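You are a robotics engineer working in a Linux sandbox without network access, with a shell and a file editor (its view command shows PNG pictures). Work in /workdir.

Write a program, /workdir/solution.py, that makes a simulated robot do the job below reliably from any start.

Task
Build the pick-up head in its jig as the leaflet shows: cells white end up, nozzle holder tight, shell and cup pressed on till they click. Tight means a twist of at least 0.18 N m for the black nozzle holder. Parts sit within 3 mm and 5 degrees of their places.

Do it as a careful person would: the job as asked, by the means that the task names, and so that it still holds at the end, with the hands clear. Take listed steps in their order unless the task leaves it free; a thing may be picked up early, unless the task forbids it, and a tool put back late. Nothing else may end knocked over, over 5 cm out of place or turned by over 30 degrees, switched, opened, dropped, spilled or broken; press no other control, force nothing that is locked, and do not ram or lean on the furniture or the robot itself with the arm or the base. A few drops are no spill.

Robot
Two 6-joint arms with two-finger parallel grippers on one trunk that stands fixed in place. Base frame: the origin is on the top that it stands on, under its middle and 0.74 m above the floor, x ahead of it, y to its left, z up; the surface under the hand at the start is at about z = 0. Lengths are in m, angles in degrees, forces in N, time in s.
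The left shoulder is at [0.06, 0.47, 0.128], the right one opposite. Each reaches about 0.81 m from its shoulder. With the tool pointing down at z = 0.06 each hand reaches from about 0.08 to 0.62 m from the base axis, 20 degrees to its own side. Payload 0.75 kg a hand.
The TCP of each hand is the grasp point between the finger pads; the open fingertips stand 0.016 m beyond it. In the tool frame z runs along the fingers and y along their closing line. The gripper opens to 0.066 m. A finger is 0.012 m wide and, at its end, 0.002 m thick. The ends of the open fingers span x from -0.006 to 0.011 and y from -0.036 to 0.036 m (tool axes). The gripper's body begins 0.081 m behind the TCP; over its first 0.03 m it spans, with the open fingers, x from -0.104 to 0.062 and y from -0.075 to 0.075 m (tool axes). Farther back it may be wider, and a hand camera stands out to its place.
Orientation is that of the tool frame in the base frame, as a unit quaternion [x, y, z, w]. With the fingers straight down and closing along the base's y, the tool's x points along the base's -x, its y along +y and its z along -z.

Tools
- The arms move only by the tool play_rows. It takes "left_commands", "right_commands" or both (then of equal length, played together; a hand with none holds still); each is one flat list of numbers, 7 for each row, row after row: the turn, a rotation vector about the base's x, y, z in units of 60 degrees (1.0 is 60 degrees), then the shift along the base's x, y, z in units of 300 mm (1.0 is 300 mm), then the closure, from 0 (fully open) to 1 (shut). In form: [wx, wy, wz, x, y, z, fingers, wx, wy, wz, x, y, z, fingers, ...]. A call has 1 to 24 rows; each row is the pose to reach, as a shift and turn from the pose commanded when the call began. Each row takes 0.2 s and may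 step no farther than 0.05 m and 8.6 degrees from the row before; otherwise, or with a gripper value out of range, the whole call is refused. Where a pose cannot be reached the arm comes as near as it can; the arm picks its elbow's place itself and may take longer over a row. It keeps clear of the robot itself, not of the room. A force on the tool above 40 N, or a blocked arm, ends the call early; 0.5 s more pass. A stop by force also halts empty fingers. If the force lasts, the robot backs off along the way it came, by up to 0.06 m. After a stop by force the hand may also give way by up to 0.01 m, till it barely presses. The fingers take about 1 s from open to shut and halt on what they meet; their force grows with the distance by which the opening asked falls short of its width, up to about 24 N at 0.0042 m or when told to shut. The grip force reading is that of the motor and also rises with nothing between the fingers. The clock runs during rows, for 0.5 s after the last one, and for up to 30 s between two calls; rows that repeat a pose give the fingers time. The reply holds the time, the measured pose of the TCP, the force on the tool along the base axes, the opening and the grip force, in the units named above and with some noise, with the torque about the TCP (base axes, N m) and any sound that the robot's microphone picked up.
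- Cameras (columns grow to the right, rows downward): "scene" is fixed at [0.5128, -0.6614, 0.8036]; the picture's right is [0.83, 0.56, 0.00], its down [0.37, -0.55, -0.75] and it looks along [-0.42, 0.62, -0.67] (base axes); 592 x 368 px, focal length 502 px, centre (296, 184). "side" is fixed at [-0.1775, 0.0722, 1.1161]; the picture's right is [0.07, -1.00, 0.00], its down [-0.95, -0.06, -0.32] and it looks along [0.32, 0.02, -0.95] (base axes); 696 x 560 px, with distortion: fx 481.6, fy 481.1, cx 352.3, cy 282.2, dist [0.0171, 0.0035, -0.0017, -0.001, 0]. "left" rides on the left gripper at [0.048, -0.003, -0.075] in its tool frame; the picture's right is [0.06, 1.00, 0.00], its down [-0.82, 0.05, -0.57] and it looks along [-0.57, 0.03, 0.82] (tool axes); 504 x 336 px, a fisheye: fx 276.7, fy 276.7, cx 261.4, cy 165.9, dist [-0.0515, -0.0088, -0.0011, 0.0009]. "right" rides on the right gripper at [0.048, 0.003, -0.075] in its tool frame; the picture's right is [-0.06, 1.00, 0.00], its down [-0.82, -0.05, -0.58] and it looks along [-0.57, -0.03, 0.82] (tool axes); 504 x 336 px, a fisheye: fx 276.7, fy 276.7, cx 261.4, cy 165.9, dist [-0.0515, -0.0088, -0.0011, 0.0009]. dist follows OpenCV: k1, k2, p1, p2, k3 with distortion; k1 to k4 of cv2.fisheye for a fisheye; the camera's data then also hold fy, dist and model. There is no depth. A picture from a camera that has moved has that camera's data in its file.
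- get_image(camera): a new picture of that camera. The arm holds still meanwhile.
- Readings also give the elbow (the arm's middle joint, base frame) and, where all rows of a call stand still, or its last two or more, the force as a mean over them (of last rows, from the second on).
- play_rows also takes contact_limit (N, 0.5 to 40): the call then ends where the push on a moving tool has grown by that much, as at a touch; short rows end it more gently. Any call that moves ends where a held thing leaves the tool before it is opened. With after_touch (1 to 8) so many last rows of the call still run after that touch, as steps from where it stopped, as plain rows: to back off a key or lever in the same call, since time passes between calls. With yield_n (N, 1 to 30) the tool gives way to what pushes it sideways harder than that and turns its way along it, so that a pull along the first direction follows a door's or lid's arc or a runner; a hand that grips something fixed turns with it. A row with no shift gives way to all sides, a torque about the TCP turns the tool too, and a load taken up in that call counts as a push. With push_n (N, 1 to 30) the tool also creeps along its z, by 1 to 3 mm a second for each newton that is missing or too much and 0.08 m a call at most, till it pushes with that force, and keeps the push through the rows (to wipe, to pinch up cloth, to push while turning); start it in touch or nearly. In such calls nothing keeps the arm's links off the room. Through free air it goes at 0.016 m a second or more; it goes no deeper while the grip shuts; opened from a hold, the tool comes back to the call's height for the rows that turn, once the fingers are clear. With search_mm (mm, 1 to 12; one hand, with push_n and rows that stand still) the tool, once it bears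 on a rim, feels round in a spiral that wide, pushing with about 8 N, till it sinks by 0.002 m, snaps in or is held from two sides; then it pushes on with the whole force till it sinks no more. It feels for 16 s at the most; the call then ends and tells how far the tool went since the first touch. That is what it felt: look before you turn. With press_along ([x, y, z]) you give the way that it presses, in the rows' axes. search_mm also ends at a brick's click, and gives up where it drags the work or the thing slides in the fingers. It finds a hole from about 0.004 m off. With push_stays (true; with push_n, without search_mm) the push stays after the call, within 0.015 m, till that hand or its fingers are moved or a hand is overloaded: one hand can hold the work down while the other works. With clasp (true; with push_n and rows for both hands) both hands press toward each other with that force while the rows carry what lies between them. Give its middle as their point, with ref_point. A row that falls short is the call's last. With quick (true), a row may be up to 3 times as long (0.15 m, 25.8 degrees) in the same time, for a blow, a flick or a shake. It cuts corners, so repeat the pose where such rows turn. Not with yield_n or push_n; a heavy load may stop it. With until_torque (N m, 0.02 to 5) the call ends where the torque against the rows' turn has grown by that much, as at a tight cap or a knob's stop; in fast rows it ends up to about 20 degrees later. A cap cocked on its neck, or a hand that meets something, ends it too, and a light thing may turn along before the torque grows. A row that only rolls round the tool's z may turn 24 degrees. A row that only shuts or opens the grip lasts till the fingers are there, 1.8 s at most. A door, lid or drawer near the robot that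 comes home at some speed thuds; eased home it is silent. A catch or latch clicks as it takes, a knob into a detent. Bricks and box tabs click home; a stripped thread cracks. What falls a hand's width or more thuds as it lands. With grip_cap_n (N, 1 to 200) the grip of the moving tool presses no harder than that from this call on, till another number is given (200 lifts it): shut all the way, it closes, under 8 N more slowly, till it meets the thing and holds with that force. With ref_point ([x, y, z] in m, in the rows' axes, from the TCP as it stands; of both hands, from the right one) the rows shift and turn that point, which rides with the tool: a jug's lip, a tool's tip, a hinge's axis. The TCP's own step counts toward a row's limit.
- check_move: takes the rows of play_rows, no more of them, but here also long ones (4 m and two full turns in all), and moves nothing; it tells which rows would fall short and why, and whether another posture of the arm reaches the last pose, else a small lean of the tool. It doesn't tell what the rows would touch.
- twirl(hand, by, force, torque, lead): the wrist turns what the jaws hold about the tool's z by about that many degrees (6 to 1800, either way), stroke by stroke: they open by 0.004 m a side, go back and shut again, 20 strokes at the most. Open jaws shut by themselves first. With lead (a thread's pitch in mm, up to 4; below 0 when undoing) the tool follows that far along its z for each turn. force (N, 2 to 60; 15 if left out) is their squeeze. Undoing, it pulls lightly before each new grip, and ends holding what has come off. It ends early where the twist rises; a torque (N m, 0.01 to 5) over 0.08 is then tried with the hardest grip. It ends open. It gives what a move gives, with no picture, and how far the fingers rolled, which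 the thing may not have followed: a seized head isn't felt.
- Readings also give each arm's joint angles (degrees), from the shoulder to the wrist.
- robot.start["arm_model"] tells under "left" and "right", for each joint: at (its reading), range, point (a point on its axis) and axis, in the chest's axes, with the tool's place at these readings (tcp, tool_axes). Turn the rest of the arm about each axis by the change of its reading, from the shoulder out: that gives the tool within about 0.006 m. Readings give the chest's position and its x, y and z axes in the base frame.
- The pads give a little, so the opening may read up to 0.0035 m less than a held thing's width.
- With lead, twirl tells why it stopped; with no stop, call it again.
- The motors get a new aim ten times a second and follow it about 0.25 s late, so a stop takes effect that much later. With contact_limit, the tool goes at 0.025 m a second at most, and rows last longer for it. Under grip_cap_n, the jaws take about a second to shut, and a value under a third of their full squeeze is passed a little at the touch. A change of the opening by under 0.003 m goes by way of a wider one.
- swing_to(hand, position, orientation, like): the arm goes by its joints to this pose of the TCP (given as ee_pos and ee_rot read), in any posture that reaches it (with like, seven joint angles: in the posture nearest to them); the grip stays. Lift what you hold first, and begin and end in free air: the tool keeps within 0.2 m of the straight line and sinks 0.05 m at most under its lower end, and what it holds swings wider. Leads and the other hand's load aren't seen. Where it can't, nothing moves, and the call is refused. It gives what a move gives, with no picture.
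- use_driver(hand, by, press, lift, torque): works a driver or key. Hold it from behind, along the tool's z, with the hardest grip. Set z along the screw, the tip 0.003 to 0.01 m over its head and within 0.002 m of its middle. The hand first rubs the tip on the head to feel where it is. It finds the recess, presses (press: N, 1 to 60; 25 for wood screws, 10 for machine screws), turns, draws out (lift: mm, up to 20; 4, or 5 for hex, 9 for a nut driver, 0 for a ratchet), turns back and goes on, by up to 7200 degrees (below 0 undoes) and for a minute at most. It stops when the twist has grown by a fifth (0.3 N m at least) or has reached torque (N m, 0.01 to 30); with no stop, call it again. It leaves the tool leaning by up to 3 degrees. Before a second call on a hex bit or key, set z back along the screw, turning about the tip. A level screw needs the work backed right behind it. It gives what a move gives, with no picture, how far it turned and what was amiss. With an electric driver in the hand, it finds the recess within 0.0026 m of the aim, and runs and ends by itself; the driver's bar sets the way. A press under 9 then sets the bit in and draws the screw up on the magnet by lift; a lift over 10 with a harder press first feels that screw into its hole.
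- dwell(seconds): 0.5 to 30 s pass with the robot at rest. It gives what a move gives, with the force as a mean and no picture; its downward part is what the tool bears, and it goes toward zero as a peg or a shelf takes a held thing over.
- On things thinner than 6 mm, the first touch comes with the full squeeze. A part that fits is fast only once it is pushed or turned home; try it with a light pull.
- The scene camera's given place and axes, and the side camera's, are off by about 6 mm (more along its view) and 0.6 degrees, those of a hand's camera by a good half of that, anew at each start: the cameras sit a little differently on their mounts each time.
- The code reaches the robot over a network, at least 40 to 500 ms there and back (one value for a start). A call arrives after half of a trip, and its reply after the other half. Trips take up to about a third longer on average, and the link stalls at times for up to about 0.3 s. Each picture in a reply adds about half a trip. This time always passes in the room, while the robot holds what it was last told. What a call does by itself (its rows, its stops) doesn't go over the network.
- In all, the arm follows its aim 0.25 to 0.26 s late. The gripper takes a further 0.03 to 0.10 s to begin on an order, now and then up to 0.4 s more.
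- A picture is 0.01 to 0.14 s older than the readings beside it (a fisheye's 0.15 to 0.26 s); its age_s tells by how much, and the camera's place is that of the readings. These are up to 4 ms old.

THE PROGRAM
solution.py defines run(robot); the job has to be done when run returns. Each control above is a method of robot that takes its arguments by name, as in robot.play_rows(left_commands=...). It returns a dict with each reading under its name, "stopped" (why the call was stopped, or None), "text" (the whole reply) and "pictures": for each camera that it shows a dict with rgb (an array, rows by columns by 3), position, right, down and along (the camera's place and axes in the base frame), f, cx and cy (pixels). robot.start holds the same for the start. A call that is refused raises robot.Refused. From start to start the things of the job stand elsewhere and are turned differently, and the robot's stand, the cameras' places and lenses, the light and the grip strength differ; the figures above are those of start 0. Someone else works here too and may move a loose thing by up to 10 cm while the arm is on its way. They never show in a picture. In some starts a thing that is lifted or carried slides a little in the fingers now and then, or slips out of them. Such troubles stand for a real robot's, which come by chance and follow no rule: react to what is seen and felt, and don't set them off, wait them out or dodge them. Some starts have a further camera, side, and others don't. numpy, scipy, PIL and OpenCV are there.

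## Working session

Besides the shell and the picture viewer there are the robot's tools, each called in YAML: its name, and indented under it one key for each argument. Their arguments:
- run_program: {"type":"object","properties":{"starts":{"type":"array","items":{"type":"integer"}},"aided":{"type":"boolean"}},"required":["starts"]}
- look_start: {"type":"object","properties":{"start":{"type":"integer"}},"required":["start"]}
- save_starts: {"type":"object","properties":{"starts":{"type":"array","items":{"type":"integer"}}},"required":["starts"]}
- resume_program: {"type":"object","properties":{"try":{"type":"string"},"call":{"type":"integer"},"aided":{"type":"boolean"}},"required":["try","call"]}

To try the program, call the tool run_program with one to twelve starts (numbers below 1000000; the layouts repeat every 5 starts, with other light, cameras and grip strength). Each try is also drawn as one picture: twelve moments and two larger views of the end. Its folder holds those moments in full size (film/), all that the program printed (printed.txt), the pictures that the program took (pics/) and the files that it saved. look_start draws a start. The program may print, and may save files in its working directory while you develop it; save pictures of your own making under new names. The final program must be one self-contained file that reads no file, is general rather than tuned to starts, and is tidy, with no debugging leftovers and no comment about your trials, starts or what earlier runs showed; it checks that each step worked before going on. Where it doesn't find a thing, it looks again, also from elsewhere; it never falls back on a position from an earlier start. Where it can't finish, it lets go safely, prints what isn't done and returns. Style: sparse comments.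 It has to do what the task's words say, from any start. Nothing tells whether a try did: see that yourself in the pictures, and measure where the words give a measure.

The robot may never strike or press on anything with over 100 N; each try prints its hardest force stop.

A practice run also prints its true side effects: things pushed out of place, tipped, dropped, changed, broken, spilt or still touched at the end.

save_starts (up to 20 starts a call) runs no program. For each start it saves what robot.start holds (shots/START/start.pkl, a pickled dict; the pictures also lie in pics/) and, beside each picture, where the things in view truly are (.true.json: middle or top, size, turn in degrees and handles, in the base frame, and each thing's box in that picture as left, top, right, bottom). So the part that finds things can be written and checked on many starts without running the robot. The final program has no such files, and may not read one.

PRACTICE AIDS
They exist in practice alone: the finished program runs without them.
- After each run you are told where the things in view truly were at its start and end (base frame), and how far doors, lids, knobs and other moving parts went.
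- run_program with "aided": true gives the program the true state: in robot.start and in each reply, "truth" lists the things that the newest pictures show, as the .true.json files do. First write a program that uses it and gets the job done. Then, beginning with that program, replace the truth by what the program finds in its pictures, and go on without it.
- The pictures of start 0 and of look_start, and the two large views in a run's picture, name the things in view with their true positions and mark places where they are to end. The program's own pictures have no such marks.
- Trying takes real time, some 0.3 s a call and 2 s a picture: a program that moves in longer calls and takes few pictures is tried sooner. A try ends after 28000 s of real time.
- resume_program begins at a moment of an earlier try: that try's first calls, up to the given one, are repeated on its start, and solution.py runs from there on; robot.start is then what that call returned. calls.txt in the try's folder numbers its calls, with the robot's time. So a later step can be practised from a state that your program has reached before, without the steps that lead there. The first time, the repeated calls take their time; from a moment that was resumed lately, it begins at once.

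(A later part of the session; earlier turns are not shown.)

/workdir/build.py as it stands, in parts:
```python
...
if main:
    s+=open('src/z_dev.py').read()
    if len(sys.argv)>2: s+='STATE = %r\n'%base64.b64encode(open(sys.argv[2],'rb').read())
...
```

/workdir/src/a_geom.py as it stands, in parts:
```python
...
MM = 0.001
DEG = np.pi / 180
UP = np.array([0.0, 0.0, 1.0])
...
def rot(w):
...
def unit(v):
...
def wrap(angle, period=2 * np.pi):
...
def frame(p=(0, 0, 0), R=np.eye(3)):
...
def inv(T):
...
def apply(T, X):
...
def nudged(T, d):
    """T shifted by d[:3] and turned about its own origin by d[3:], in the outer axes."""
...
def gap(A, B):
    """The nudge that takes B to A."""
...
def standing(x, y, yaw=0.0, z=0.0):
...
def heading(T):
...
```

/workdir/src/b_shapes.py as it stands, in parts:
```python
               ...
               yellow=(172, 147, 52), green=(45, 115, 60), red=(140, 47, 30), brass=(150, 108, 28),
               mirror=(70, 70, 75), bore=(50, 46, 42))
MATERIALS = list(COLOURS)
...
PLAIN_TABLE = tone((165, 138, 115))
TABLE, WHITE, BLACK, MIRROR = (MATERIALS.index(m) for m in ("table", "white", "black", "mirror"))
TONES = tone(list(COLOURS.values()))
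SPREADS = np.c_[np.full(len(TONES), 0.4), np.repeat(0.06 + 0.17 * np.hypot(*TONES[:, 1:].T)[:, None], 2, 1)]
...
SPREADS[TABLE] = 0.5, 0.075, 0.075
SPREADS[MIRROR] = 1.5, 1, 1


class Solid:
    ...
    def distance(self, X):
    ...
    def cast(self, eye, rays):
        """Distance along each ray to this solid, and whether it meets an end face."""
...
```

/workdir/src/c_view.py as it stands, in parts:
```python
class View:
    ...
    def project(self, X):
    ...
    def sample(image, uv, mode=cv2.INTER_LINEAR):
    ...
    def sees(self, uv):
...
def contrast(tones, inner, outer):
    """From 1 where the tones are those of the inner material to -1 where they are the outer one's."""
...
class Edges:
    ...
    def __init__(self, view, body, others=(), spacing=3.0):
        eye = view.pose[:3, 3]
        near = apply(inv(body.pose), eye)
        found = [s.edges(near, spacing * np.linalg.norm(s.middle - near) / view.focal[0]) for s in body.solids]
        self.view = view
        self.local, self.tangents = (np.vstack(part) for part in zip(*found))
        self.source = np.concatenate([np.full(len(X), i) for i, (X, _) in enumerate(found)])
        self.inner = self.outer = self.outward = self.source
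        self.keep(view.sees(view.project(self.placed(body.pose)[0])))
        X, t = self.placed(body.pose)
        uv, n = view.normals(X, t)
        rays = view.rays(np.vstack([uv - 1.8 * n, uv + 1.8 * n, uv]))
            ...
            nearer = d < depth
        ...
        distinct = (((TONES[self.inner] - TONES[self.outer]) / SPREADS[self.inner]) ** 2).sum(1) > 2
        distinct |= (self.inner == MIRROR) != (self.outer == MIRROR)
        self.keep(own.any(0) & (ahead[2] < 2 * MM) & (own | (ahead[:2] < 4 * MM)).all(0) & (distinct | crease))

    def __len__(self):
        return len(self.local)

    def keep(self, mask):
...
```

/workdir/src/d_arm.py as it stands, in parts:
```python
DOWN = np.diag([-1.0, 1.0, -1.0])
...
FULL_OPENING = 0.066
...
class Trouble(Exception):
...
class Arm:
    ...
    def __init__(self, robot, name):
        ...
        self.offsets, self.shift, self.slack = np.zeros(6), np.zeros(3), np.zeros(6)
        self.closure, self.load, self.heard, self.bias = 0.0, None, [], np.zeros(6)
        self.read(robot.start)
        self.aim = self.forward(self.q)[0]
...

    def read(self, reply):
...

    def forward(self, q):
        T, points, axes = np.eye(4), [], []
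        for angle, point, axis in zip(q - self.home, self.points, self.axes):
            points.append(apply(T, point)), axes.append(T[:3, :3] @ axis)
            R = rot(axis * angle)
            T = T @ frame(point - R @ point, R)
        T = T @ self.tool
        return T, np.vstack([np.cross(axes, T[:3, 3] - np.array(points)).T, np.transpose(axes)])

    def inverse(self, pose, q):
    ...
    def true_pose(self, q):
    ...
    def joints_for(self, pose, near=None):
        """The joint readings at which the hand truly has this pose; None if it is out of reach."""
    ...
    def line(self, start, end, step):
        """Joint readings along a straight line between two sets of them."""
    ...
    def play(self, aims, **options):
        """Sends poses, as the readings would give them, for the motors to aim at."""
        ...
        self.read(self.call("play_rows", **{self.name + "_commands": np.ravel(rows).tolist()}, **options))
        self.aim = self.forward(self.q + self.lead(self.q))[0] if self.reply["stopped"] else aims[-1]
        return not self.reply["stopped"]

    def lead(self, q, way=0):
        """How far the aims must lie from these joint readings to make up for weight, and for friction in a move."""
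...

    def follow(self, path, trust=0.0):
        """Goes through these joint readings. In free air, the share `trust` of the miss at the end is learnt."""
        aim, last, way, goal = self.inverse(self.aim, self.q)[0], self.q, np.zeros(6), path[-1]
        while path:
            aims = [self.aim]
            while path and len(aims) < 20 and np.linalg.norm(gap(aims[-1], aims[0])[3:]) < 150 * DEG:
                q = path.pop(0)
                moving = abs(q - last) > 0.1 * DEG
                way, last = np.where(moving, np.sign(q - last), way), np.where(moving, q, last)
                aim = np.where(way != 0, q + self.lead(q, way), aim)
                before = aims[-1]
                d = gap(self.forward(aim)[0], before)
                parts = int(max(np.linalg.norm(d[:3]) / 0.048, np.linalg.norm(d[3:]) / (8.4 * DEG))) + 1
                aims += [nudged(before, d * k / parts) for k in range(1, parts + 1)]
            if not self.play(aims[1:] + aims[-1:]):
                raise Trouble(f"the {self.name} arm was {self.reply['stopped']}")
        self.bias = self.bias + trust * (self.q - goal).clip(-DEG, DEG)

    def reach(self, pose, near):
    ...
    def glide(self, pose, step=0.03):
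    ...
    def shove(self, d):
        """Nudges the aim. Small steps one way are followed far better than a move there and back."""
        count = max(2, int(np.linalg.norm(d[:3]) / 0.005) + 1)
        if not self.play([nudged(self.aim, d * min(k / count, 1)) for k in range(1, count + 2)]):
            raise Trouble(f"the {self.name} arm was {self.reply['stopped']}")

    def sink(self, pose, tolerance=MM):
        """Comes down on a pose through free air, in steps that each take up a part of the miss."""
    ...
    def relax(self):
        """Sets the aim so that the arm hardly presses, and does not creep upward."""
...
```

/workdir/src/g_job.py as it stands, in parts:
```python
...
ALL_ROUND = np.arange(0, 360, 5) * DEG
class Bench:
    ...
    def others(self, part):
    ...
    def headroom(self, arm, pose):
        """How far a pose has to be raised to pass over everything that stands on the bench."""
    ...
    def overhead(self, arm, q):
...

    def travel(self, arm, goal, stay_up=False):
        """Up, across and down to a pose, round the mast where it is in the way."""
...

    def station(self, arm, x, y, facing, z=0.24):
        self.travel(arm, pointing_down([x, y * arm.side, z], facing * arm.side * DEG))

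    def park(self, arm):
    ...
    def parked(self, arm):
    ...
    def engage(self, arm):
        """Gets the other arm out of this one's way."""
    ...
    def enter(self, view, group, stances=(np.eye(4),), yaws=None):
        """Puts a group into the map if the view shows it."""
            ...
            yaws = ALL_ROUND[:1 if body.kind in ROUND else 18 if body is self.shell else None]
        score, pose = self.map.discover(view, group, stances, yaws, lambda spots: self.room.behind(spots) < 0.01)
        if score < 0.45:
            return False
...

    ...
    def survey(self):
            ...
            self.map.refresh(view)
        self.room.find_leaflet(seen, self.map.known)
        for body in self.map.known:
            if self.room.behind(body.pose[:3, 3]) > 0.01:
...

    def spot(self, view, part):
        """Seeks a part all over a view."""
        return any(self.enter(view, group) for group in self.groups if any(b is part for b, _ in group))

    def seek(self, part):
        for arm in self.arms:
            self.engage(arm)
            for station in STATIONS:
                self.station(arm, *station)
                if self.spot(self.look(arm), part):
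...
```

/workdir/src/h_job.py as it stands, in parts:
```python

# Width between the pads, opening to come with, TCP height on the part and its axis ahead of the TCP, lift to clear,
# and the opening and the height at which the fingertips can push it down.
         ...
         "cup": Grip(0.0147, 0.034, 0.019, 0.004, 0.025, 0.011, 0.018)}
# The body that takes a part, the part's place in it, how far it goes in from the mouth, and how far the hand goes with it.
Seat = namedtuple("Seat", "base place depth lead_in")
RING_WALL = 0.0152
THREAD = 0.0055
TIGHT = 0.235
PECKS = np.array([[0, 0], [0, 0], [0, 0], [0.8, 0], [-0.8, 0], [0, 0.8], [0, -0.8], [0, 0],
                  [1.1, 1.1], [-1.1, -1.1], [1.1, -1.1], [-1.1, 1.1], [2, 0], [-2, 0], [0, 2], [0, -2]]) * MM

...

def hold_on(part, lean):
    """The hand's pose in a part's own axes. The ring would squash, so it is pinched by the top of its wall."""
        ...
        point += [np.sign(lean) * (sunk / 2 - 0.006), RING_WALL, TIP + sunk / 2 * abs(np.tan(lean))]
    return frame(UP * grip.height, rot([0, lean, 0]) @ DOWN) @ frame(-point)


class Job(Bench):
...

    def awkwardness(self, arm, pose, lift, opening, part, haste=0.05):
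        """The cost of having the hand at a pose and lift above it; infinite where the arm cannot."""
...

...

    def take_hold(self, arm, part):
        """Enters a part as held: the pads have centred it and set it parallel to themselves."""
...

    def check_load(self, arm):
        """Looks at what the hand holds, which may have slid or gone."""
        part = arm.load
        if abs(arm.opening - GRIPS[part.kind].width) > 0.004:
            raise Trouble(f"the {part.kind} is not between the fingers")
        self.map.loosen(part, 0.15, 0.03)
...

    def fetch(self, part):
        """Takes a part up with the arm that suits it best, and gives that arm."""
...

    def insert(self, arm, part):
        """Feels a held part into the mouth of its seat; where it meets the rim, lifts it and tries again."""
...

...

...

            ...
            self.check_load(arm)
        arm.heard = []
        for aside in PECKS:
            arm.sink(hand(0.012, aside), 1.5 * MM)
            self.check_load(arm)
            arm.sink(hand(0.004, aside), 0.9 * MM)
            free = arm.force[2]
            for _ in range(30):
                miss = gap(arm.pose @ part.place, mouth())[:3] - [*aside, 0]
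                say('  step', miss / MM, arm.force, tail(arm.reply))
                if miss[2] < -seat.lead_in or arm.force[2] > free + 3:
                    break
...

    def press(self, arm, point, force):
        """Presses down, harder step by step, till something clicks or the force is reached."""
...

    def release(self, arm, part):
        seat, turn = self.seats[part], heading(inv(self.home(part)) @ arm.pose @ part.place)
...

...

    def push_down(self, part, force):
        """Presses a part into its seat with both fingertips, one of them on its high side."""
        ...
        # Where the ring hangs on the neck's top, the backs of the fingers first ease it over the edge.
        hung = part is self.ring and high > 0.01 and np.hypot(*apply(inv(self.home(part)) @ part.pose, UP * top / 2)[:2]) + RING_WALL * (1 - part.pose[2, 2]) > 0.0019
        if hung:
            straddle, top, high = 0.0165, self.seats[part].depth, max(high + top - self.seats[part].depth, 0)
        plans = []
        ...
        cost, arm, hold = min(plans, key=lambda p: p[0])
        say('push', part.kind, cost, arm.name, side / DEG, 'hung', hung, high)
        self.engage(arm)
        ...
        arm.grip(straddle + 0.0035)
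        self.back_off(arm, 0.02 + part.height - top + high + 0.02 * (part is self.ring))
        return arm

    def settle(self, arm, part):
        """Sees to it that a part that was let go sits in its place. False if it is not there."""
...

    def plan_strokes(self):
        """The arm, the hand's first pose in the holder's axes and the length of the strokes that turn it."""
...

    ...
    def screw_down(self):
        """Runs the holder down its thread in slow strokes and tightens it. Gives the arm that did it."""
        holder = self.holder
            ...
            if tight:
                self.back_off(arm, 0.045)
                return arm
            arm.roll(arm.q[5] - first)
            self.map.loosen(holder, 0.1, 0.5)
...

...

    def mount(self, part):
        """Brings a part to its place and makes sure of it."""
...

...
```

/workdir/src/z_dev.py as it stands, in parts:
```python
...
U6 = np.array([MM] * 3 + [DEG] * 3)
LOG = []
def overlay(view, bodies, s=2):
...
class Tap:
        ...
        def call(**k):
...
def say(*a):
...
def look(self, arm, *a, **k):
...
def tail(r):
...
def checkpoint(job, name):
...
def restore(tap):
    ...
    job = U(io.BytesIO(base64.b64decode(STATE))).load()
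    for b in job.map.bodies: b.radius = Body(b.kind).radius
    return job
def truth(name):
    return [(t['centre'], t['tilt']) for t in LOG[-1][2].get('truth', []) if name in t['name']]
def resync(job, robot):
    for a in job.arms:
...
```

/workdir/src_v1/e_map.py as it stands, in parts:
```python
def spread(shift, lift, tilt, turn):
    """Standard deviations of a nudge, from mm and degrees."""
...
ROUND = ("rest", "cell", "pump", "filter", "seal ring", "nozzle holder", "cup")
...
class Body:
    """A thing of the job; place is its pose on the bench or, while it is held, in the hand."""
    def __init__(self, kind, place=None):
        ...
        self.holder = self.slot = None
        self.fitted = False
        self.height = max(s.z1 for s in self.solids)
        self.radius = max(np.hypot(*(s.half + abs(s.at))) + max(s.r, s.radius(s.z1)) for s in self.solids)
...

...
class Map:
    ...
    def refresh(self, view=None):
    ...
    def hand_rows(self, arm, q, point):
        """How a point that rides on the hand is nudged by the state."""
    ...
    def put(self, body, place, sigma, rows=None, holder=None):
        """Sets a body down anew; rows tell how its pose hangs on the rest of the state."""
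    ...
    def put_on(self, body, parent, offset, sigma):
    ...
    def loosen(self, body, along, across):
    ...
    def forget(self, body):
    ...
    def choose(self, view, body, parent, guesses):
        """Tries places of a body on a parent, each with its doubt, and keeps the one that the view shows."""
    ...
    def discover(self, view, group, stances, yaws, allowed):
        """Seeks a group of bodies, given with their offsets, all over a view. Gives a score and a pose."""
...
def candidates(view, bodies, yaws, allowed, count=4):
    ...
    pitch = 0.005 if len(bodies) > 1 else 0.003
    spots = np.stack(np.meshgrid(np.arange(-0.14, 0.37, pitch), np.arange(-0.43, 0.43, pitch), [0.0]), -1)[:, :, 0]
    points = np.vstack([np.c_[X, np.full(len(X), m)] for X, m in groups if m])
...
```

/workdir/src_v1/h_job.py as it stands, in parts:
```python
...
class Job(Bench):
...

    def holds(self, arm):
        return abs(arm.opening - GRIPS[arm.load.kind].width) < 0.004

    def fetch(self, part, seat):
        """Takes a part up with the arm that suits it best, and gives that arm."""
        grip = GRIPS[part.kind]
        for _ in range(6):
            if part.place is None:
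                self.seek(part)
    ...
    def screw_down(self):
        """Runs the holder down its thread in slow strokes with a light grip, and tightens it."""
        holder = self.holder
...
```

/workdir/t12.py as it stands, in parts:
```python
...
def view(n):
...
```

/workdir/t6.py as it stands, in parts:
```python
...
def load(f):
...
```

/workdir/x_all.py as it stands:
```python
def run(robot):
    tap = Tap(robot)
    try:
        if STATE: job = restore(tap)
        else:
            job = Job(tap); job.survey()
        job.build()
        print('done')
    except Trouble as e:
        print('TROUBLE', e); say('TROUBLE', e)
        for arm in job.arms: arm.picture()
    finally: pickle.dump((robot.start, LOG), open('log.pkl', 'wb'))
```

```bash
cd /workdir; cp -r src src_v2; python3 - <<'E'
import re
def sub(f,a,b,n=1):
    s=open(f).read(); assert s.count(a)>=1,(f,a); open(f,'w').write(s.replace(a,b) if n==0 else s.replace(a,b,n))
# shaded white faces
sub('src/b_shapes.py','''mirror=(70, 70, 75), bore=(50, 46, 42))''','''mirror=(70, 70, 75), bore=(50, 46, 42), shade=(140, 125, 110))''')
sub('src/b_shapes.py','''TABLE, WHITE, BLACK, MIRROR = (MATERIALS.index(m) for m in ("table", "white", "black", "mirror"))''','''TABLE, WHITE, BLACK, MIRROR, SHADE = (MATERIALS.index(m) for m in ("table", "white", "black", "mirror", "shade"))''')
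sub('src/b_shapes.py','''SPREADS[MIRROR] = 1.5, 1, 1
''','''SPREADS[MIRROR] = 1.5, 1, 1
SPREADS[SHADE] = 0.6, 0.15, 0.15
''')
sub('src/c_view.py','''        distinct |= (self.inner == MIRROR) != (self.outer == MIRROR)
''','''        distinct |= (self.inner == MIRROR) != (self.outer == MIRROR)
        # A white wall in the shade takes on the table's colour, so any line may be its edge.
        wall = np.array([s.material == WHITE and s.half.any() for _, s in solids] + [False])[hit[:2]] & ~on_end[:2]
        shaded = wall.any(0) & np.isin([self.inner, self.outer], (WHITE, TABLE)).all(0)
        self.inner[shaded] = self.outer[shaded] = SHADE
''')
# arm
sub('src/d_arm.py','''    def forward(self, q):
        T, points, axes = np.eye(4), [], []
        for angle, point, axis in zip(q - self.home, self.points, self.axes):
            points.append(apply(T, point)), axes.append(T[:3, :3] @ axis)
            R = rot(axis * angle)
            T = T @ frame(point - R @ point, R)
        T = T @ self.tool
        return T, np.vstack([np.cross(axes, T[:3, 3] - np.array(points)).T, np.transpose(axes)])
''','''    def chain(self, q):
        """The tool's pose, and a point and a direction for the axis of each joint."""
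        T, points, axes = np.eye(4), [], []
        for angle, point, axis in zip(q - self.home, self.points, self.axes):
            points.append(apply(T, point)), axes.append(T[:3, :3] @ axis)
            R = rot(axis * angle)
            T = T @ frame(point - R @ point, R)
        return T @ self.tool, np.array(points), np.array(axes)

    def forward(self, q):
        T, points, axes = self.chain(q)
        return T, np.vstack([np.cross(axes, T[:3, 3] - points).T, axes.T])
''')
sub('src/d_arm.py','''        self.aim = self.forward(self.q + self.lead(self.q))[0] if self.reply["stopped"] else aims[-1]
        return''','''        short = re.search(r"\\(row (\\d+):[^)]*short by ([\\d.]+) m", self.reply["text"])
        if short and not self.reply["stopped"]:
            before, after = ([self.aim] + aims)[int(short[1]) - 1:][:2]
            step = gap(after, before)
            self.aim = nudged(before, step * max(0, 1 - float(short[2]) / (np.linalg.norm(step[:3]) + 1e-9)))
            self.caution += 0.003
            raise Trouble(f"the {self.name} arm fell short")
        self.aim = self.forward(self.q + self.lead(self.q))[0] if self.reply["stopped"] else aims[-1]
        return''')
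sub('src/d_arm.py','''        self.closure, self.load, self.heard, self.bias = 0.0, None, [], np.zeros(6)
''','''        self.closure, self.load, self.heard, self.bias, self.caution = 0.0, None, [], np.zeros(6), 0.0
''')
sub('src/d_arm.py','''            aims = [self.aim]
            while path and len(aims) < 20 and np.linalg.norm(gap(aims[-1], aims[0])[3:]) < 150 * DEG:
                q = path.pop(0)
                moving = abs(q - last) > 0.1 * DEG
                way, last = np.where(moving, np.sign(q - last), way), np.where(moving, q, last)
                aim = np.where(way != 0, q + self.lead(q, way), aim)
                before = aims[-1]
                d = gap(self.forward(aim)[0], before)
                parts = int(max(np.linalg.norm(d[:3]) / 0.048, np.linalg.norm(d[3:]) / (8.4 * DEG))) + 1
                aims += [nudged(before, d * k / parts) for k in range(1, parts + 1)]
            if not self.play(aims[1:] + aims[-1:]):
                raise Trouble(f"the {self.name} arm was {self.reply['stopped']}")
''','''XXX''')
s=open('src/d_arm.py').read()
s=s.replace('''        aim, last, way, goal = self.inverse(self.aim, self.q)[0], self.q, np.zeros(6), path[-1]
        while path:
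XXX        self.bias = self.bias + trust * (self.q - goal).clip(-DEG, DEG)
''','''        aim, last, way, aims = self.inverse(self.aim, self.q)[0], self.q, np.zeros(6), [self.aim]
        for q in path:
            moving = abs(q - last) > 0.1 * DEG
            way, last = np.where(moving, np.sign(q - last), way), np.where(moving, q, last)
            aim = np.where(way != 0, q + self.lead(q, way), aim)
            before = aims[-1]
            d = gap(self.forward(aim)[0], before)
            parts = int(max(np.linalg.norm(d[:3]) / 0.048, np.linalg.norm(d[3:]) / (8.4 * DEG))) + 1
            aims += [nudged(before, d * k / parts) for k in range(1, parts + 1)]
        for k in range(1, len(aims), 20):
            self.move(aims[k:k + 20])
        self.bias = self.bias + trust * (self.q - path[-1]).clip(-DEG, DEG)
''')
s=s.replace('''    def lead(self, q, way=0):''','''    def move(self, aims):
        if not self.play(aims + aims[-1:]):
            raise Trouble(f"the {self.name} arm was stopped ({self.reply['stopped']})")

    def lead(self, q, way=0):''')
s=s.replace('''        count = max(2, int(np.linalg.norm(d[:3]) / 0.005) + 1)
        if not self.play([nudged(self.aim, d * min(k / count, 1)) for k in range(1, count + 2)]):
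            raise Trouble(f"the {self.name} arm was {self.reply['stopped']}")
''','''        count = int(np.clip(np.linalg.norm(d[:3]) / 0.005 + 1, 2, 20))
        self.move([nudged(self.aim, d * k / count) for k in range(1, count + 1)])
''')
open('src/d_arm.py','w').write(s)
sub('src/e_map.py','np.arange(-0.14, 0.37, pitch)','np.arange(-0.25, 0.37, pitch)')
E
cat > src/f_room.py <<'E'


# Balls (x, y, z, radius) for the hand behind its fingers, the robot's leaning mast and the arms' feet.
HAND = np.array([[-85, 0, -105, 26], [-50, 0, -100, 24], [48, 0, -85, 15], [0, 0, -110, 36],
                 [0, 58, -97, 20], [0, -58, -97, 20], [0, 0, -160, 28], [0, 0, -210, 30]]) * MM
TRUNK = np.array([[0, 0, 0.012, 0.046], [0, 0, 0.05, 0.034]]
                 + [[0.02 - 0.32 * z, 0, z, 0.018] for z in np.arange(0.06, 0.5, 0.015)]
                 + [[x, y, z, r] for y in (-0.47, 0.47) for x, z, r in
                    ((0.06, 0.03, 0.065), (0.06, 0.12, 0.05), (0.06, 0.19, 0.03), (-0.07, 0.02, 0.05))])
# Going by its readings, the robot keeps these balls (four on each finger, then the hand's)
# off its mast and off these drums (x, y, half length, radius, top).
GUARDED = np.array([[4, 0, 12, 11], [3, 3, -8, 17], [0, 5, -30, 24], [1, 7, -54, 33],
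                    [-3, 53, -91, 30], [-94, 8, -114, 23], [-55, 1, -118, 22], [54, 5, -84, 11]]) * MM
MAST = np.array([[17, 0, 54], [-142, 0, 500]]) * MM
DRUMS = np.array([[50, 470, 0, 105, 85], [78, 470, 0, 99, 81], [-53, 470, 46, 60, 94], [0, 0, 0, 48, 54]]) * MM
SHOULDER_X = 0.06
LEAFLET_WIDTH = 0.42


def hand_balls(pose, opening):
    z = np.array([16, 8, 0, -8, -16, -30, -45, -65])
    back, front = np.interp(z, [-40, 16], [-21, -2]), np.interp(z, [-40, 16], [21, 10])
    thick = np.interp(z, [-45, 16], [30, 2])
    fingers = [np.c_[x * MM, s * (y * MM + opening / 2), z * MM, 0 * z]
               for x in (back, (back + front) / 2, front) for y in (0 * z, thick) for s in (-1, 1)]
    balls = np.vstack(fingers + [HAND])
    return apply(pose, balls[:, :3]), balls[:, 3]


def leave(arm, q, opening):
    """How far the arm is from where the robot refuses to go."""
    tool, joints, _ = arm.chain(q)
    balls = GUARDED + np.outer(np.arange(len(GUARDED)) < 4, [0, opening / 2, 0, 0])
    forearm = np.linspace(joints[2], apply(tool, -0.214 * UP), 12)
    X = np.vstack([apply(tool, balls[:, :3]), apply(tool, balls[:, :3] * [1, -1, 1]), forearm]) * [1, arm.side, 1]
    x, y, z = X.T[..., None]
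    side = np.hypot((abs(x - DRUMS[:, 0]) - DRUMS[:, 2]).clip(0), y - DRUMS[:, 1]) - DRUMS[:, 3]
    drums = np.hypot(side.clip(0), (z - DRUMS[:, 4]).clip(0)) + np.maximum(side, z - DRUMS[:, 4]).clip(None, 0)
    mast = np.linalg.norm(np.cross(X - MAST[0], unit(MAST[1] - MAST[0])), axis=1) - 0.017
    return (np.c_[drums, mast].min(1) - np.r_[balls[:, 3], balls[:, 3], np.full(len(forearm), 0.033)]).min()


class Room:
    """What the hands must keep clear of: the robot's trunk and the leaflets, which lean before or behind it."""

    def __init__(self):
        self.rows = np.arange(-0.34, 0.345, 0.005)
        self.feet = {side: np.full(len(self.rows), 0.28) for side in (1, -1)}

    def find_leaflet(self, views, bodies, side):
        """Lays a straight sheet over as much of what looks like paper as it can."""
        columns = np.arange(0.09, 0.4, 0.005)
        spots = np.stack(np.meshgrid(SHOULDER_X + side * columns, self.rows, [0.0]), -1)[:, :, 0]
        seen = [(view.sees(view.project(spots)) & ~hidden(view.pose[:3, 3], spots, bodies))
                / np.linalg.norm(spots - view.pose[:3, 3], axis=-1) ** 4 for view in views]
        votes = sum(s * contrast(view.sample(view.tones, view.project(spots)), WHITE, TABLE) for s, view in zip(seen, views))
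        behind = np.cumsum((votes / (sum(seen) + 20))[:, ::-1], 1)[:, ::-1]
        sheets = []
        for middle in self.rows[::2]:
            rows = np.flatnonzero(abs(self.rows - middle) < LEAFLET_WIDTH / 2)
            for slant in np.arange(-0.25, 0.26, 0.05):
                feet = columns[:, None] + slant * (self.rows[rows] - middle)
                scores = behind[rows, np.searchsorted(columns, feet).clip(0, len(columns) - 1)].sum(1)
                sheets.append((scores.max(), columns[scores.argmax()], middle, slant))
        _, foot, middle, slant = max(sheets)
        say('leaflet', side, max(sheets))
        beyond = (abs(self.rows - middle) - LEAFLET_WIDTH / 2 - 0.02).clip(0)
        self.feet[side] = np.minimum(foot - 0.015 + slant * (self.rows - middle) + 3 * beyond, 0.28)

    def behind(self, X):
        """How far points lie behind a leaflet's face."""
        beyond = [side * (X[..., 0] - SHOULDER_X) - np.interp(X[..., 1], self.rows, foot) for side, foot in self.feet.items()]
        return (np.max(beyond, 0) - 0.52 * X[..., 2]) * 0.89

    def crowding(self, arm, q, opening, bodies=()):
        """Zero for a hand with room all round, about one where it comes close to touching something."""
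        pose = arm.true_pose(q)
        X, r = hand_balls(pose, opening)
        trunk = (np.linalg.norm(X[:, None] - TRUNK[:, :3], axis=-1) - TRUNK[:, 3] - r[:, None]).min()
        leaflet = -(self.behind(X) + r).max()
        wanted = 0.007 + r * 0.4
        lacks = [(0.03 - trunk) / 0.015, (0.015 - leaflet) / 0.015, (0.4 * r - X[:, 2] + r).max() / 0.004,
                 (0.015 + arm.caution - leave(arm, q, opening)) / 0.008]
        lacks += [((wanted - b.distance(X) + r) / wanted).max() for b in bodies if np.linalg.norm(b.middle - pose[:3, 3]) < 0.17 + b.radius]
        return (np.clip(lacks, 0, None) ** 2).sum()


def hidden(eye, spots, bodies):
    """Which spots lie behind one of the bodies."""
    to = (spots - eye).reshape(-1, 3)
    depth = np.min([s.cast(apply(inv(b.pose), eye), unit(to) @ b.pose[:3, :3])[0] for b in bodies for s in b.solids]
                   + [np.full(len(to), np.inf)], 0)
    return (depth < np.linalg.norm(to, axis=1)).reshape(spots.shape[:-1])


def elbow_out(q):
    """How far the upper arm sticks out beyond the arm's own foot, where a wall may be."""
    return (0.025 - 0.3 * np.sin(q[1])) * np.sin(q[0]) + 0.045 * abs(np.cos(q[0])) - 0.112


def swung(pose, point, turn):
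    return frame(point, rot(turn)) @ frame(-point) @ pose


def raised(pose, height):
    return frame(UP * height) @ pose


def pointing_down(point, yaw):
    return frame(point, rot(UP * yaw) @ DOWN)


def tucked(arm, pose, near=None):
    """Joint readings for a pose, with the hand leaning outward as far as it takes to keep the elbow in."""
    axis = unit(np.cross(UP, pose[:3, 3] - arm.shoulder))
    for lean in np.arange(0, 50, 2) * DEG:
        q = arm.joints_for(swung(pose, pose[:3, 3], axis * lean), near)
        if q is None or elbow_out(q) < 0:
            return q
E
python3 build.py x_all.py; cat > t21.py <<'E'
from t6 import *
import pickle
job=load('runs/035_start2/state_1.pkl')
D=pickle.load(open('bound.pkl','rb'))
cl=np.array([leave(job.arms[d[0]=='right'],np.array(d[3]),d[2]) for d in D])/MM; B=np.array([d[5] for d in D])==1
print(np.percentile(cl[B],[0,1,5,25,50,75,95,99,100]),np.percentile(cl[~B],[0,1,5,25]), B.sum(), (~B).sum())
print(job.arms[0].chain(job.arms[0].q)[1], job.arms[0].reply['left_elbow'])
E
python3 t21.py
```

```text
[-15.08  -8.44  -6.    -2.4   -0.22   1.81   6.07  18.24  31.14] [-6.33 -4.05 -2.16  2.18] 2789 229
[[0.06 0.47 0.08]
 [0.06 0.47 0.13]
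 [0.08 0.41 0.43]
 [0.12 0.23 0.35]
 [0.14 0.14 0.31]
 [0.15 0.15 0.2 ]] [0.0759, 0.4071, 0.427]
```

```bash
cd /workdir; python3 - <<'E'
def sub(f,a,b,n=1):
    s=open(f).read(); assert s.count(a)>=1,(f,a); open(f,'w').write(s.replace(a,b) if n==0 else s.replace(a,b,n))
def between(f,a,b,new):
    s=open(f).read(); i=s.index(a); j=s.index(b,i) if b else len(s); open(f,'w').write(s[:i]+new+s[j:])
g='src/g_job.py'
between(g,'    def travel(','    def station(','''    def route(self, arm, end):
        """Joint readings for the way across the bench, round the mast where it is in the way."""
        near, far = (arm.joints_for(pointing_down([0.17, y * arm.side, 0.16], -arm.side * 70 * DEG)) for y in (0.15, -0.08))
        routes = []
        for stops in ([], [near], [far], [near, far], [far, near]):
            keys = [arm.q] + [np.r_[q[:5], arm.q[5]] for q in stops[:1]] + [np.r_[q[:5], end[5]] for q in stops] + [end]
            path = [self.overhead(arm, q) for q in [arm.q] + [q for a, b in zip(keys, keys[1:]) for q in arm.line(a, b, 0.03)]]
            crowding = [self.room.crowding(arm, q, arm.opening) for q in path]
            worst = max(max(crowding) - max(crowding[0], crowding[-1]), 0.3)
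            routes.append((worst + 0.01 * len(path), worst, path))
            if worst == 0.3:
                break
        _, worst, path = min(routes, key=lambda r: r[0])
        say('  route', len(routes), [round(r[1], 2) for r in routes], len(path))
        if worst > 4:
            raise Trouble(f"the {arm.name} arm finds no way")
        return path

    def travel(self, arm, goal, stay_up=False):
        """Up, across and down to a pose."""
        self.map.refresh()
        end = tucked(arm, goal)
        if end is None:
            raise Trouble(f"the {arm.name} arm cannot reach {goal[:3, 3].round(3)}")
        across = self.route(arm, end)
        down = [] if stay_up else arm.line(across[-1], end, 0.012)
        arm.follow(arm.line(arm.q, across[0], 0.015) + across[1:] + down, 0.25)
        self.map.refresh()

''')
sub(g,'''        score, pose = self.map.discover(view, group, stances, yaws, lambda spots: self.room.behind(spots) < 0.01)
''','''        twins = [b.middle[:2] for b in self.others(body) if b.kind == body.kind]

        def allowed(spots):
            return np.all([self.room.behind(spots) < 0.01] + [np.linalg.norm(spots[..., :2] - t, axis=-1) > 0.025 for t in twins], 0)

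        score, pose = self.map.discover(view, group, stances, yaws, allowed)
''')
sub(g,'''        self.room.find_leaflet(seen, self.map.known)
''','''        for side in self.room.feet:
            self.room.find_leaflet(seen, self.map.known, side)
''')
between(g,'    def spot(','    def seek(','''    def spot(self, view, part):
        """Seeks a part all over a view, where it was laid out and on the bare table."""
        for group in self.groups:
            if len(group) > 1 and any(b is part for b, _ in group) and self.enter(view, group) and (view.match[part] or 0) >= 0.45:
                return True
        self.map.forget(part)
        return part is not self.plate and self.enter(view, [(part, np.eye(4))])

''')
h='src/h_job.py'
between(h,'# Width between','# The body that','''# Width between the pads, opening to come with, TCP height on the part and its axis ahead of the TCP, how far off that
# it may be held, lift to clear, and the opening and the height at which the fingertips can push it down.
Grip = namedtuple("Grip", "width opening height ahead play lift straddle top")
GRIPS = {"cell": Grip(0.014, 0.03, 0.043, 0.0025, 0.004, 0.032, 0.002, 0.0492),
         "pump": Grip(0.0155, 0.031, 0.046, 0.002, 0.003, 0.032, 0.008, 0.046),
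         "shell": Grip(0.046, 0.064, 0.046, 0.0025, 0.012, 0.045, 0.032, 0.0561),
         "filter": Grip(0.014, 0.03, 0.029, 0.004, 0.002, 0.025, 0.002, 0.024),
         "seal ring": Grip(0.0045, 0.066, 0.0025, 0.005, 0, 0.025, 0.027, 0.005),
         "nozzle holder": Grip(0.032, 0.054, 0.024, 0.0, 0.004, 0.05, 0.022, 0.022),
         "cup": Grip(0.0147, 0.034, 0.019, 0.004, 0.002, 0.025, 0.011, 0.018)}
''')
sub(h,'''TIGHT = 0.235
''','''TIGHT = 0.235
RELAY = 7.0
''')
sub(h,'''def hold_on(part, lean):''','''def hold_on(part, lean, aside):''')
sub(h,'''    return frame(UP * grip.height, rot([0, lean, 0]) @ DOWN) @ frame(-point)''','''    return frame([aside, 0, grip.height], rot([0, lean, 0]) @ DOWN) @ frame(-point)''')
between(h,'    def awkwardness(','    def take_hold(','''    def entry(self, part):
        """A part's pose in its seat when the hand lets it go."""
        return raised(self.home(part), self.seats[part].depth - self.seats[part].lead_in)

    def awkwardness(self, arm, pose, lift, opening, part, haste=0.05):
        """The cost of having the hand at a pose and lift above it; infinite where the arm cannot."""
        low = arm.joints_for(pose)
        high = None if low is None else arm.joints_for(raised(pose, lift), low)
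        if high is None or any(elbow_out(q) > 0 or leave(arm, q, opening) < arm.caution for q in (low, high)):
            return np.inf
        near = [b for b in self.others(part) if part is not self.ring or b not in (self.rest, self.shell, self.filter)]
        strain = (low[5] / (130 * DEG)) ** 4 + (low[3] / (60 * DEG)) ** 2 + max(0, 1.2 - high[2] / (40 * DEG)) * 3
        crowding = max(self.room.crowding(arm, low, opening, near), self.room.crowding(arm, high, opening))
        return 3 * crowding + 0.3 * strain + haste * abs(low[5] - arm.q[5])

    def turns(self, part):
        return ALL_ROUND[::2 if part.kind in ROUND else 18]

    def best_turn(self, arm, part, held, goal):
        """The cost and the best turn about the vertical for a part, held so, at a goal."""
        grip = GRIPS[part.kind]
        return min((self.awkwardness(arm, goal @ standing(0, 0, turn) @ inv(held), grip.lift, grip.width + 0.008, part)
                    + 3 * (part is self.shell and turn != 0), turn) for turn in self.turns(part))

    def plan_grasp(self, arm, part):
        """The cost of taking a part to its seat, or to the other arm, and the hand's pose for it in the part's own axes."""
        grip, best = GRIPS[part.kind], (np.inf, None)
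        ways = [(lean, 0) for lean in (0, 12, 20, 28, 36)] + [(lean, grip.play) for lean in (28, 36, 44)]
        for lean, aside in [(0, 0)] + [(s * lean * DEG, s * aside) for lean, aside in ways[1:] for s in (1, -1)]:
            cost = (lean / (22 * DEG)) ** 2 + 0.3 * (lean != 0) + 0.5 * (aside != 0)
            hold, onward = hold_on(part, lean, aside), None
            for turn in self.turns(part) if cost < best[0] else []:
                T = standing(0, 0, turn) @ hold
                total = cost + self.awkwardness(arm, part.pose @ T, grip.lift, grip.opening, part)
                if total < best[0]:
                    if onward is None or part.kind not in ROUND:
                        onward = min(self.best_turn(arm, part, inv(T), self.entry(part))[0], RELAY)
                    best = min(best, (total + onward, T), key=lambda c: c[0])
        return best

''')
between(h,'    def insert(','        arm.heard = []\n        for aside in PECKS','''    def carry(self, arm, part, goal):
        """Brings a held part to a little above a goal, looking at both on the way down."""
        height = self.headroom(arm, goal() @ inv(part.place))
        self.travel(arm, raised(goal() @ inv(part.place), 0.01), stay_up=True)
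        self.check_load(arm)
        for level in np.linspace(height, 0.022, int(height / 0.04) + 2)[1:]:
            arm.glide(raised(goal() @ inv(part.place), level), 0.008)
            self.check_load(arm)

    def lower(self, arm, part, goal, depth):
        """Lowers a held part on a goal and that far beyond, or till it meets something. Gives how far beyond it got."""
        arm.sink(raised(goal() @ inv(part.place), 0.012), 1.5 * MM)
        self.check_load(arm)
        arm.sink(raised(goal() @ inv(part.place), 0.004), 0.9 * MM)
        free = arm.force[2]
        for _ in range(30):
            miss = gap(arm.pose @ part.place, goal())[:3]
            say('  step', miss / MM, arm.force, tail(arm.reply))
            if miss[2] < -depth or arm.force[2] > free + 3:
                break
            arm.shove(np.r_[-0.5 * miss[:2] * (miss[2] > -0.002), -0.0013, 0, 0, 0])
        return -miss[2]

    def set_down(self, arm):
        """Stands what a hand holds on a free spot of the table, if it can be, where both arms reach."""
        part, plans = arm.load, []
        spots = [np.array([x, y, 0]) for x in (0.15, 0.12, 0.09, 0.03, -0.02) for y in np.arange(-0.27, 0.28, 0.03)]
        spots.sort(key=lambda spot: np.linalg.norm(spot - [0.14, 0, 0]))
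        for spot in spots:
            room = min(b.distance(spot + UP * 0.005) for b in self.others(part)) - part.radius
            if len(plans) < 8 and room > 0.022 and np.linalg.norm(spot) > 0.08:
                cost, turn = self.best_turn(arm, part, part.place, standing(*spot[:2], heading(self.home(part))))
                plans.append((cost + 0.05 / room + 0.2 * len(plans), standing(*spot[:2], heading(self.home(part)) + turn)))
        cost, goal = min(plans, key=lambda p: p[0], default=(np.inf, None))
        say('set down', part.kind, cost, goal[:3, 3] / MM)
        if cost == np.inf:
            raise Trouble(f"there is no room to set the {part.kind} down")
        self.carry(arm, part, lambda: goal)
        self.lower(arm, part, lambda: goal, 0.005)
        pose = arm.pose @ part.place
        self.let_go(arm)
        rows = self.map.hand_rows(arm, arm.q, pose[:3, 3]) * np.array([1, 1, 0, 0, 0, 1])[:, None]
        self.map.put(part, standing(*pose[:2, 3], heading(pose)), spread(2, 0.1, 0.1, 2), rows)
        self.back_off(arm, GRIPS[part.kind].lift)

    def insert(self, arm, part, turn):
        """Feels a held part into the mouth of its seat; where it meets the rim, lifts it and tries again."""
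        seat = self.seats[part]

        def mouth(aside=(0, 0)):
            return frame([*aside, seat.depth]) @ self.home(part) @ standing(0, 0, turn)

        self.carry(arm, part, mouth)
''')
between(h,'        for aside in PECKS:','    def press(','''        for aside in PECKS:
            depth = self.lower(arm, part, lambda: mouth(aside), seat.lead_in)
            if depth > min(0.5 * seat.lead_in, 0.004) or arm.clicked or part in (self.ring, self.holder, self.cup):
                return
            self.map.loosen(part, 0.7, 0.1)
            arm.glide(raised(mouth() @ inv(part.place), 0.018), 0.008)
        raise Trouble(f"the {part.kind} does not go in")

''')
between(h,'    def release(','    def push_down(','''    def let_go(self, arm):
        arm.relax()
        arm.grip(arm.opening + min(0.008, arm.opening))
        arm.load = None

    def back_off(self, arm, lift):
        arm.glide(raised(arm.pose, lift), 0.006)
        arm.grip(FULL_OPENING)

    def enter_seated(self, part, pose, sigma):
        """Enters a part as being in its seat, turned as in this pose."""
        seat, turn = self.seats[part], heading(inv(self.home(part)) @ pose)
        turn -= 0 if part.kind in ROUND else wrap(turn, np.pi / 2)
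        self.map.put_on(part, seat.base, seat.place @ standing(0, 0, turn), sigma)
        part.seated = True

    def deliver(self, part):
        """Takes a part to its seat and lets it go there, or sets it down for a better hold."""
        arm = self.fetch(part)
        cost, turn = self.best_turn(arm, part, part.place, self.entry(part))
        say('insert', part.kind, round(cost, 2))
        if cost > RELAY * (1 + part.relays):
            part.relays += 1
            return self.set_down(arm)
        self.insert(arm, part, turn)
        if part in (self.shell, self.cup):
            self.press(arm, (arm.pose @ part.place)[:3, 3], 15)
        part.clicked, pose = arm.clicked, arm.pose @ part.place
        self.let_go(arm)
        self.enter_seated(part, pose, spread(0.4, 3, 0.7, 0.5))
        self.back_off(arm, GRIPS[part.kind].lift)

    def vantage(self, part, tried):
        """Brings a hand to where its camera looks at a part's place aslant, between the open fingers, from a new side."""
        spots = apply(self.home(part), np.outer(np.linspace(0.4, 1, 5), UP * part.height))
        front = [b for b in self.others(part) if b is not self.seats[part].base]
        poses = [pointing_down(spots[-1] + UP * 0.045, yaw) @ frame([0.05, 0, 0]) for yaw in ALL_ROUND[::3]]
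        plans = [(self.awkwardness(arm, pose, 0.01, FULL_OPENING, None, 0.5) + 3 * hidden((pose @ arm.mount)[:3, 3], spots, front).mean()
                  + sum(4 * max(0, 1 - abs(wrap(heading(pose) - yaw))) for yaw in tried) + 4 * self.parked(arm), arm, pose)
                 for arm in self.arms for pose in poses]
        _, arm, pose = min(plans, key=lambda p: p[0])
        tried.append(heading(pose))
        self.engage(arm)
        arm.closure = 0.0
        self.travel(arm, pose)
        return arm

    def inspect(self, part):
        """Looks how a part sits. Gives the nudge from its place, or None if it is not at its seat."""
        seat, tried = self.seats[part], []
        home = seat.place @ standing(0, 0, heading(inv(self.home(part)) @ part.pose))
        guesses = [(raised(home, h), spread(0.3, 1.0, 0.5, 0.5)) for h in np.arange(0, seat.depth + 0.002, 0.003)]
        if part is self.cup:
            guesses = [(home, spread(0.3, 0.3, 4, 0.5)), (raised(home, seat.depth), spread(1, 0.7, 5, 0.5))]
        if part is self.ring:
            guesses += [(nudged(home, np.r_[0, 0, 0.0095, rot(UP * a)[:, 0] * tilt * DEG]), spread(1, 0.7, 4, 0.5))
                        for a in ALL_ROUND[::9] for tilt in (17, 31)]
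            guesses += [(raised(home, seat.depth), spread(2.5, 0.5, 3, 0.5))]
        while len(tried) < 3:
            self.map.put_on(part, seat.base, home, spread(0.4, 3, 0.7, 0.5))
            arm = self.vantage(part, tried)
            self.map.forget(part)
            view = self.look(arm)
            found = self.map.choose(view, part, seat.base, guesses)
            cv2.imwrite(f'i{len(LOG):03d}.jpg', overlay(view, self.map.known))
            say(' result', found and gap(part.pose, seat.base.pose @ home) / U6, truth(part.kind.split()[-1]))
            if found:
                return gap(part.pose, seat.base.pose @ home)
        part.seated = part.clicked = False
        return None

''')
sub(h,'''        hung = part is self.ring and high > 0.01 and np.hypot(*apply(inv(self.home(part)) @ part.pose, UP * top / 2)[:2]) + RING_WALL * (1 - part.pose[2, 2]) > 0.0019
        if hung:
''','''        overhang = np.hypot(*rim.mean(0)[:2] - (inv(self.home(part)) @ part.pose)[:2, 2] * top / 2) + RING_WALL * (1 - part.pose[2, 2])
        if part is self.ring and high > 0.01 and overhang > 0.0019:
''')
sub(h,"side / DEG, 'hung', hung, high)","side / DEG, 'overhang', overhang, high)")
sub(h,'''        self.back_off(arm, 0.02 + part.height - top + high + 0.02 * (part is self.ring))
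        return arm
''','''        part.clicked = part.clicked or arm.clicked
        self.back_off(arm, 0.02 + part.height - top + high + 0.02 * (part is self.ring))
''')
between(h,'    def settle(','    def plan_strokes(','''    def settle(self, part):
        """Sees to it that a part that was let go sits in its place. False if it is not there."""
        # The cup can click on askew, so it always gets one more push after its click.
        level = part is not self.cup
        for force in (15, 18, 24, 30, 30, None):
            off = self.inspect(part)
            if off is None:
                return False
            fast = part.clicked or part not in (self.shell, self.cup) or force is None
            if off[2] < 0.0025 + THREAD * (part is self.holder) and np.hypot(*off[3:5]) < 4 * DEG and fast and (level or force is None):
                return True
            if force:
                self.push_down(part, force)
                level = level or fast
        raise Trouble(f"the {part.kind} does not go home")

''')
sub(h,'''tightens it. Gives the arm that did it."""''','''tightens it."""''')
sub(h,'''                self.back_off(arm, 0.045)
                return arm
''','''                return self.back_off(arm, 0.045)
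''')
between(h,'    def mount(',None,'''    def fasten(self):
        """Screws the holder on and sees that it is down on the ring."""
        checkpoint(self, 'screw')
        self.screw_down()
        off = self.inspect(self.holder)
        if off is None or off[2] > 0.002:
            raise Trouble("the nozzle holder is not down on the ring")

    def recover(self):
        """Gets the hands empty and clear after something went wrong."""
        for arm in self.arms:
            arm.dwell()
            part = arm.load
            if part and not self.holds(arm):
                arm.load, pose = None, arm.pose @ part.place
                self.map.forget(part)
                if np.hypot(*gap(pose, self.home(part))[:2]) < 0.015:
                    self.enter_seated(part, pose, spread(0.4, 3, 0.7, 0.5))
            if arm.load:
                self.set_down(arm)
            elif not self.parked(arm):
                self.let_go(arm)
                self.back_off(arm, max(self.headroom(arm, arm.pose), 0.005))

    def mount(self, part):
        """Brings a part to its place and makes sure of it, whatever goes wrong on the way."""
        shaken = False
        for _ in range(10):
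            try:
                if shaken:
                    self.recover()
                    shaken = False
                if not part.seated:
                    self.deliver(part)
                if part.seated and self.settle(part):
                    if part is self.holder:
                        self.fasten()
                    return self.enter_seated(part, part.pose, spread(0.15, 0.2, 0.1, 0.3))
            except Trouble as trouble:
                print(f"Fitting the {part.kind}: {trouble}.")
                say('TROUBLE', trouble, 'call', len(LOG))
                shaken = True
        raise Trouble(f"the {part.kind} could not be fitted")

    def build(self):
        if self.plate.place is None:
            self.seek(self.plate)
        while self.to_do:
            checkpoint(self, str(8 - len(self.to_do)))
            self.mount(self.to_do[0])
            self.to_do.pop(0)
        for arm in self.arms:
            self.park(arm)
''')
sub(h,'''    def check_load(self, arm):
        """Looks at what the hand holds, which may have slid or gone."""
        part = arm.load
        if abs(arm.opening - GRIPS[part.kind].width) > 0.004:
''','''    def holds(self, arm):
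        return abs(arm.opening - GRIPS[arm.load.kind].width) < min(0.004, 0.6 * GRIPS[arm.load.kind].width)

    def check_load(self, arm):
        """Looks at what the hand holds, which may have slid or gone."""
        part = arm.load
        if not self.holds(arm):
''')
sub('src/e_map.py','        self.fitted = False\n','        self.seated, self.clicked, self.relays = False, False, 0\n')
sub('src/d_arm.py','''    def lead(self, q, way=0):''','''    def dwell(self):
        self.read(self.call("dwell", seconds=1))

    def lead(self, q, way=0):''')
sub('src/z_dev.py','''    for b in job.map.bodies: b.radius = Body(b.kind).radius
''','''    for b in job.map.bodies:
        for k, v in vars(Body(b.kind)).items(): vars(b).setdefault(k, v)
    for a in job.arms: vars(a).setdefault('caution', 0.0)
    if not hasattr(job.room, 'feet'): job.room.feet = {1: job.room.foot - 0.06, -1: job.room.foot * 0 + 0.28}
''')
E
python3 build.py x_all.py; grep -h " held" runs/035_start1/say.txt runs/035_start5/say.txt | grep -v look | cut -c1-60; cat replay.py | head -40
```

```text
 held 0.013 33.0 [-5.96  0.   42.  ] [11.95 -0.  ]
 held 0.013 32.7 [-12.02   0.    39.48] [19.58 -0.  ]
 held 0.0145 33.2 [ 2.58 -0.   45.85] [-0.22  0.  ]
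 held 0.0448 32.8 [ 1.49 -0.   45.62] [0. 0.]
 held 0.0126 33.1 [ 3.43 -0.   28.21] [-0.14  0.  ]
 held 0.0053 32.8 [ 5.46 15.2  20.05] [-0.08 -0.  ]
 held 0.0318 32.8 [ 0.27  0.   18.72] [ 0.17 -0.  ]
 held 0.0147 33.0 [ 7.08  0.   18.17] [-11.67  -0.  ]
 held 0.013 33.2 [ 2.72  0.   42.85] [-0.19 -0.  ]
 held 0.0128 32.9 [-6.95  0.   41.47] [12.2 -0. ]
 held 0.0145 33.4 [ 1.99 -0.   45.67] [0.12 0.  ]
 held 0.0447 32.8 [ 2.42 -0.   45.65] [-0.04  0.  ]
 held 0.0125 33.2 [ 3.91 -0.   28.65] [0.03 0.  ]
 held 0.0055 33.0 [ 4.91 15.2  18.41] [-0.09  0.  ]
 held 0.0319 32.9 [ 3.4   0.   20.79] [-11.76  -0.  ]
 held 0.0148 32.6 [10.16  0.   18.05] [-19.52  -0.  ]
import pickle,sys
class Replay:
    class Refused(Exception): pass
    class End(Exception): pass
    def __init__(s,run): s.start,s.log=pickle.load(open(f'runs/{run}/log.pkl','rb')); s.i=0
    def __getattr__(s,name):
        def call(**k):
            if s.i>=len(s.log): raise Replay.End
            n,_,out=s.log[s.i]; s.i+=1
            assert n==name,(n,name,s.i)
            return out
        return call
```

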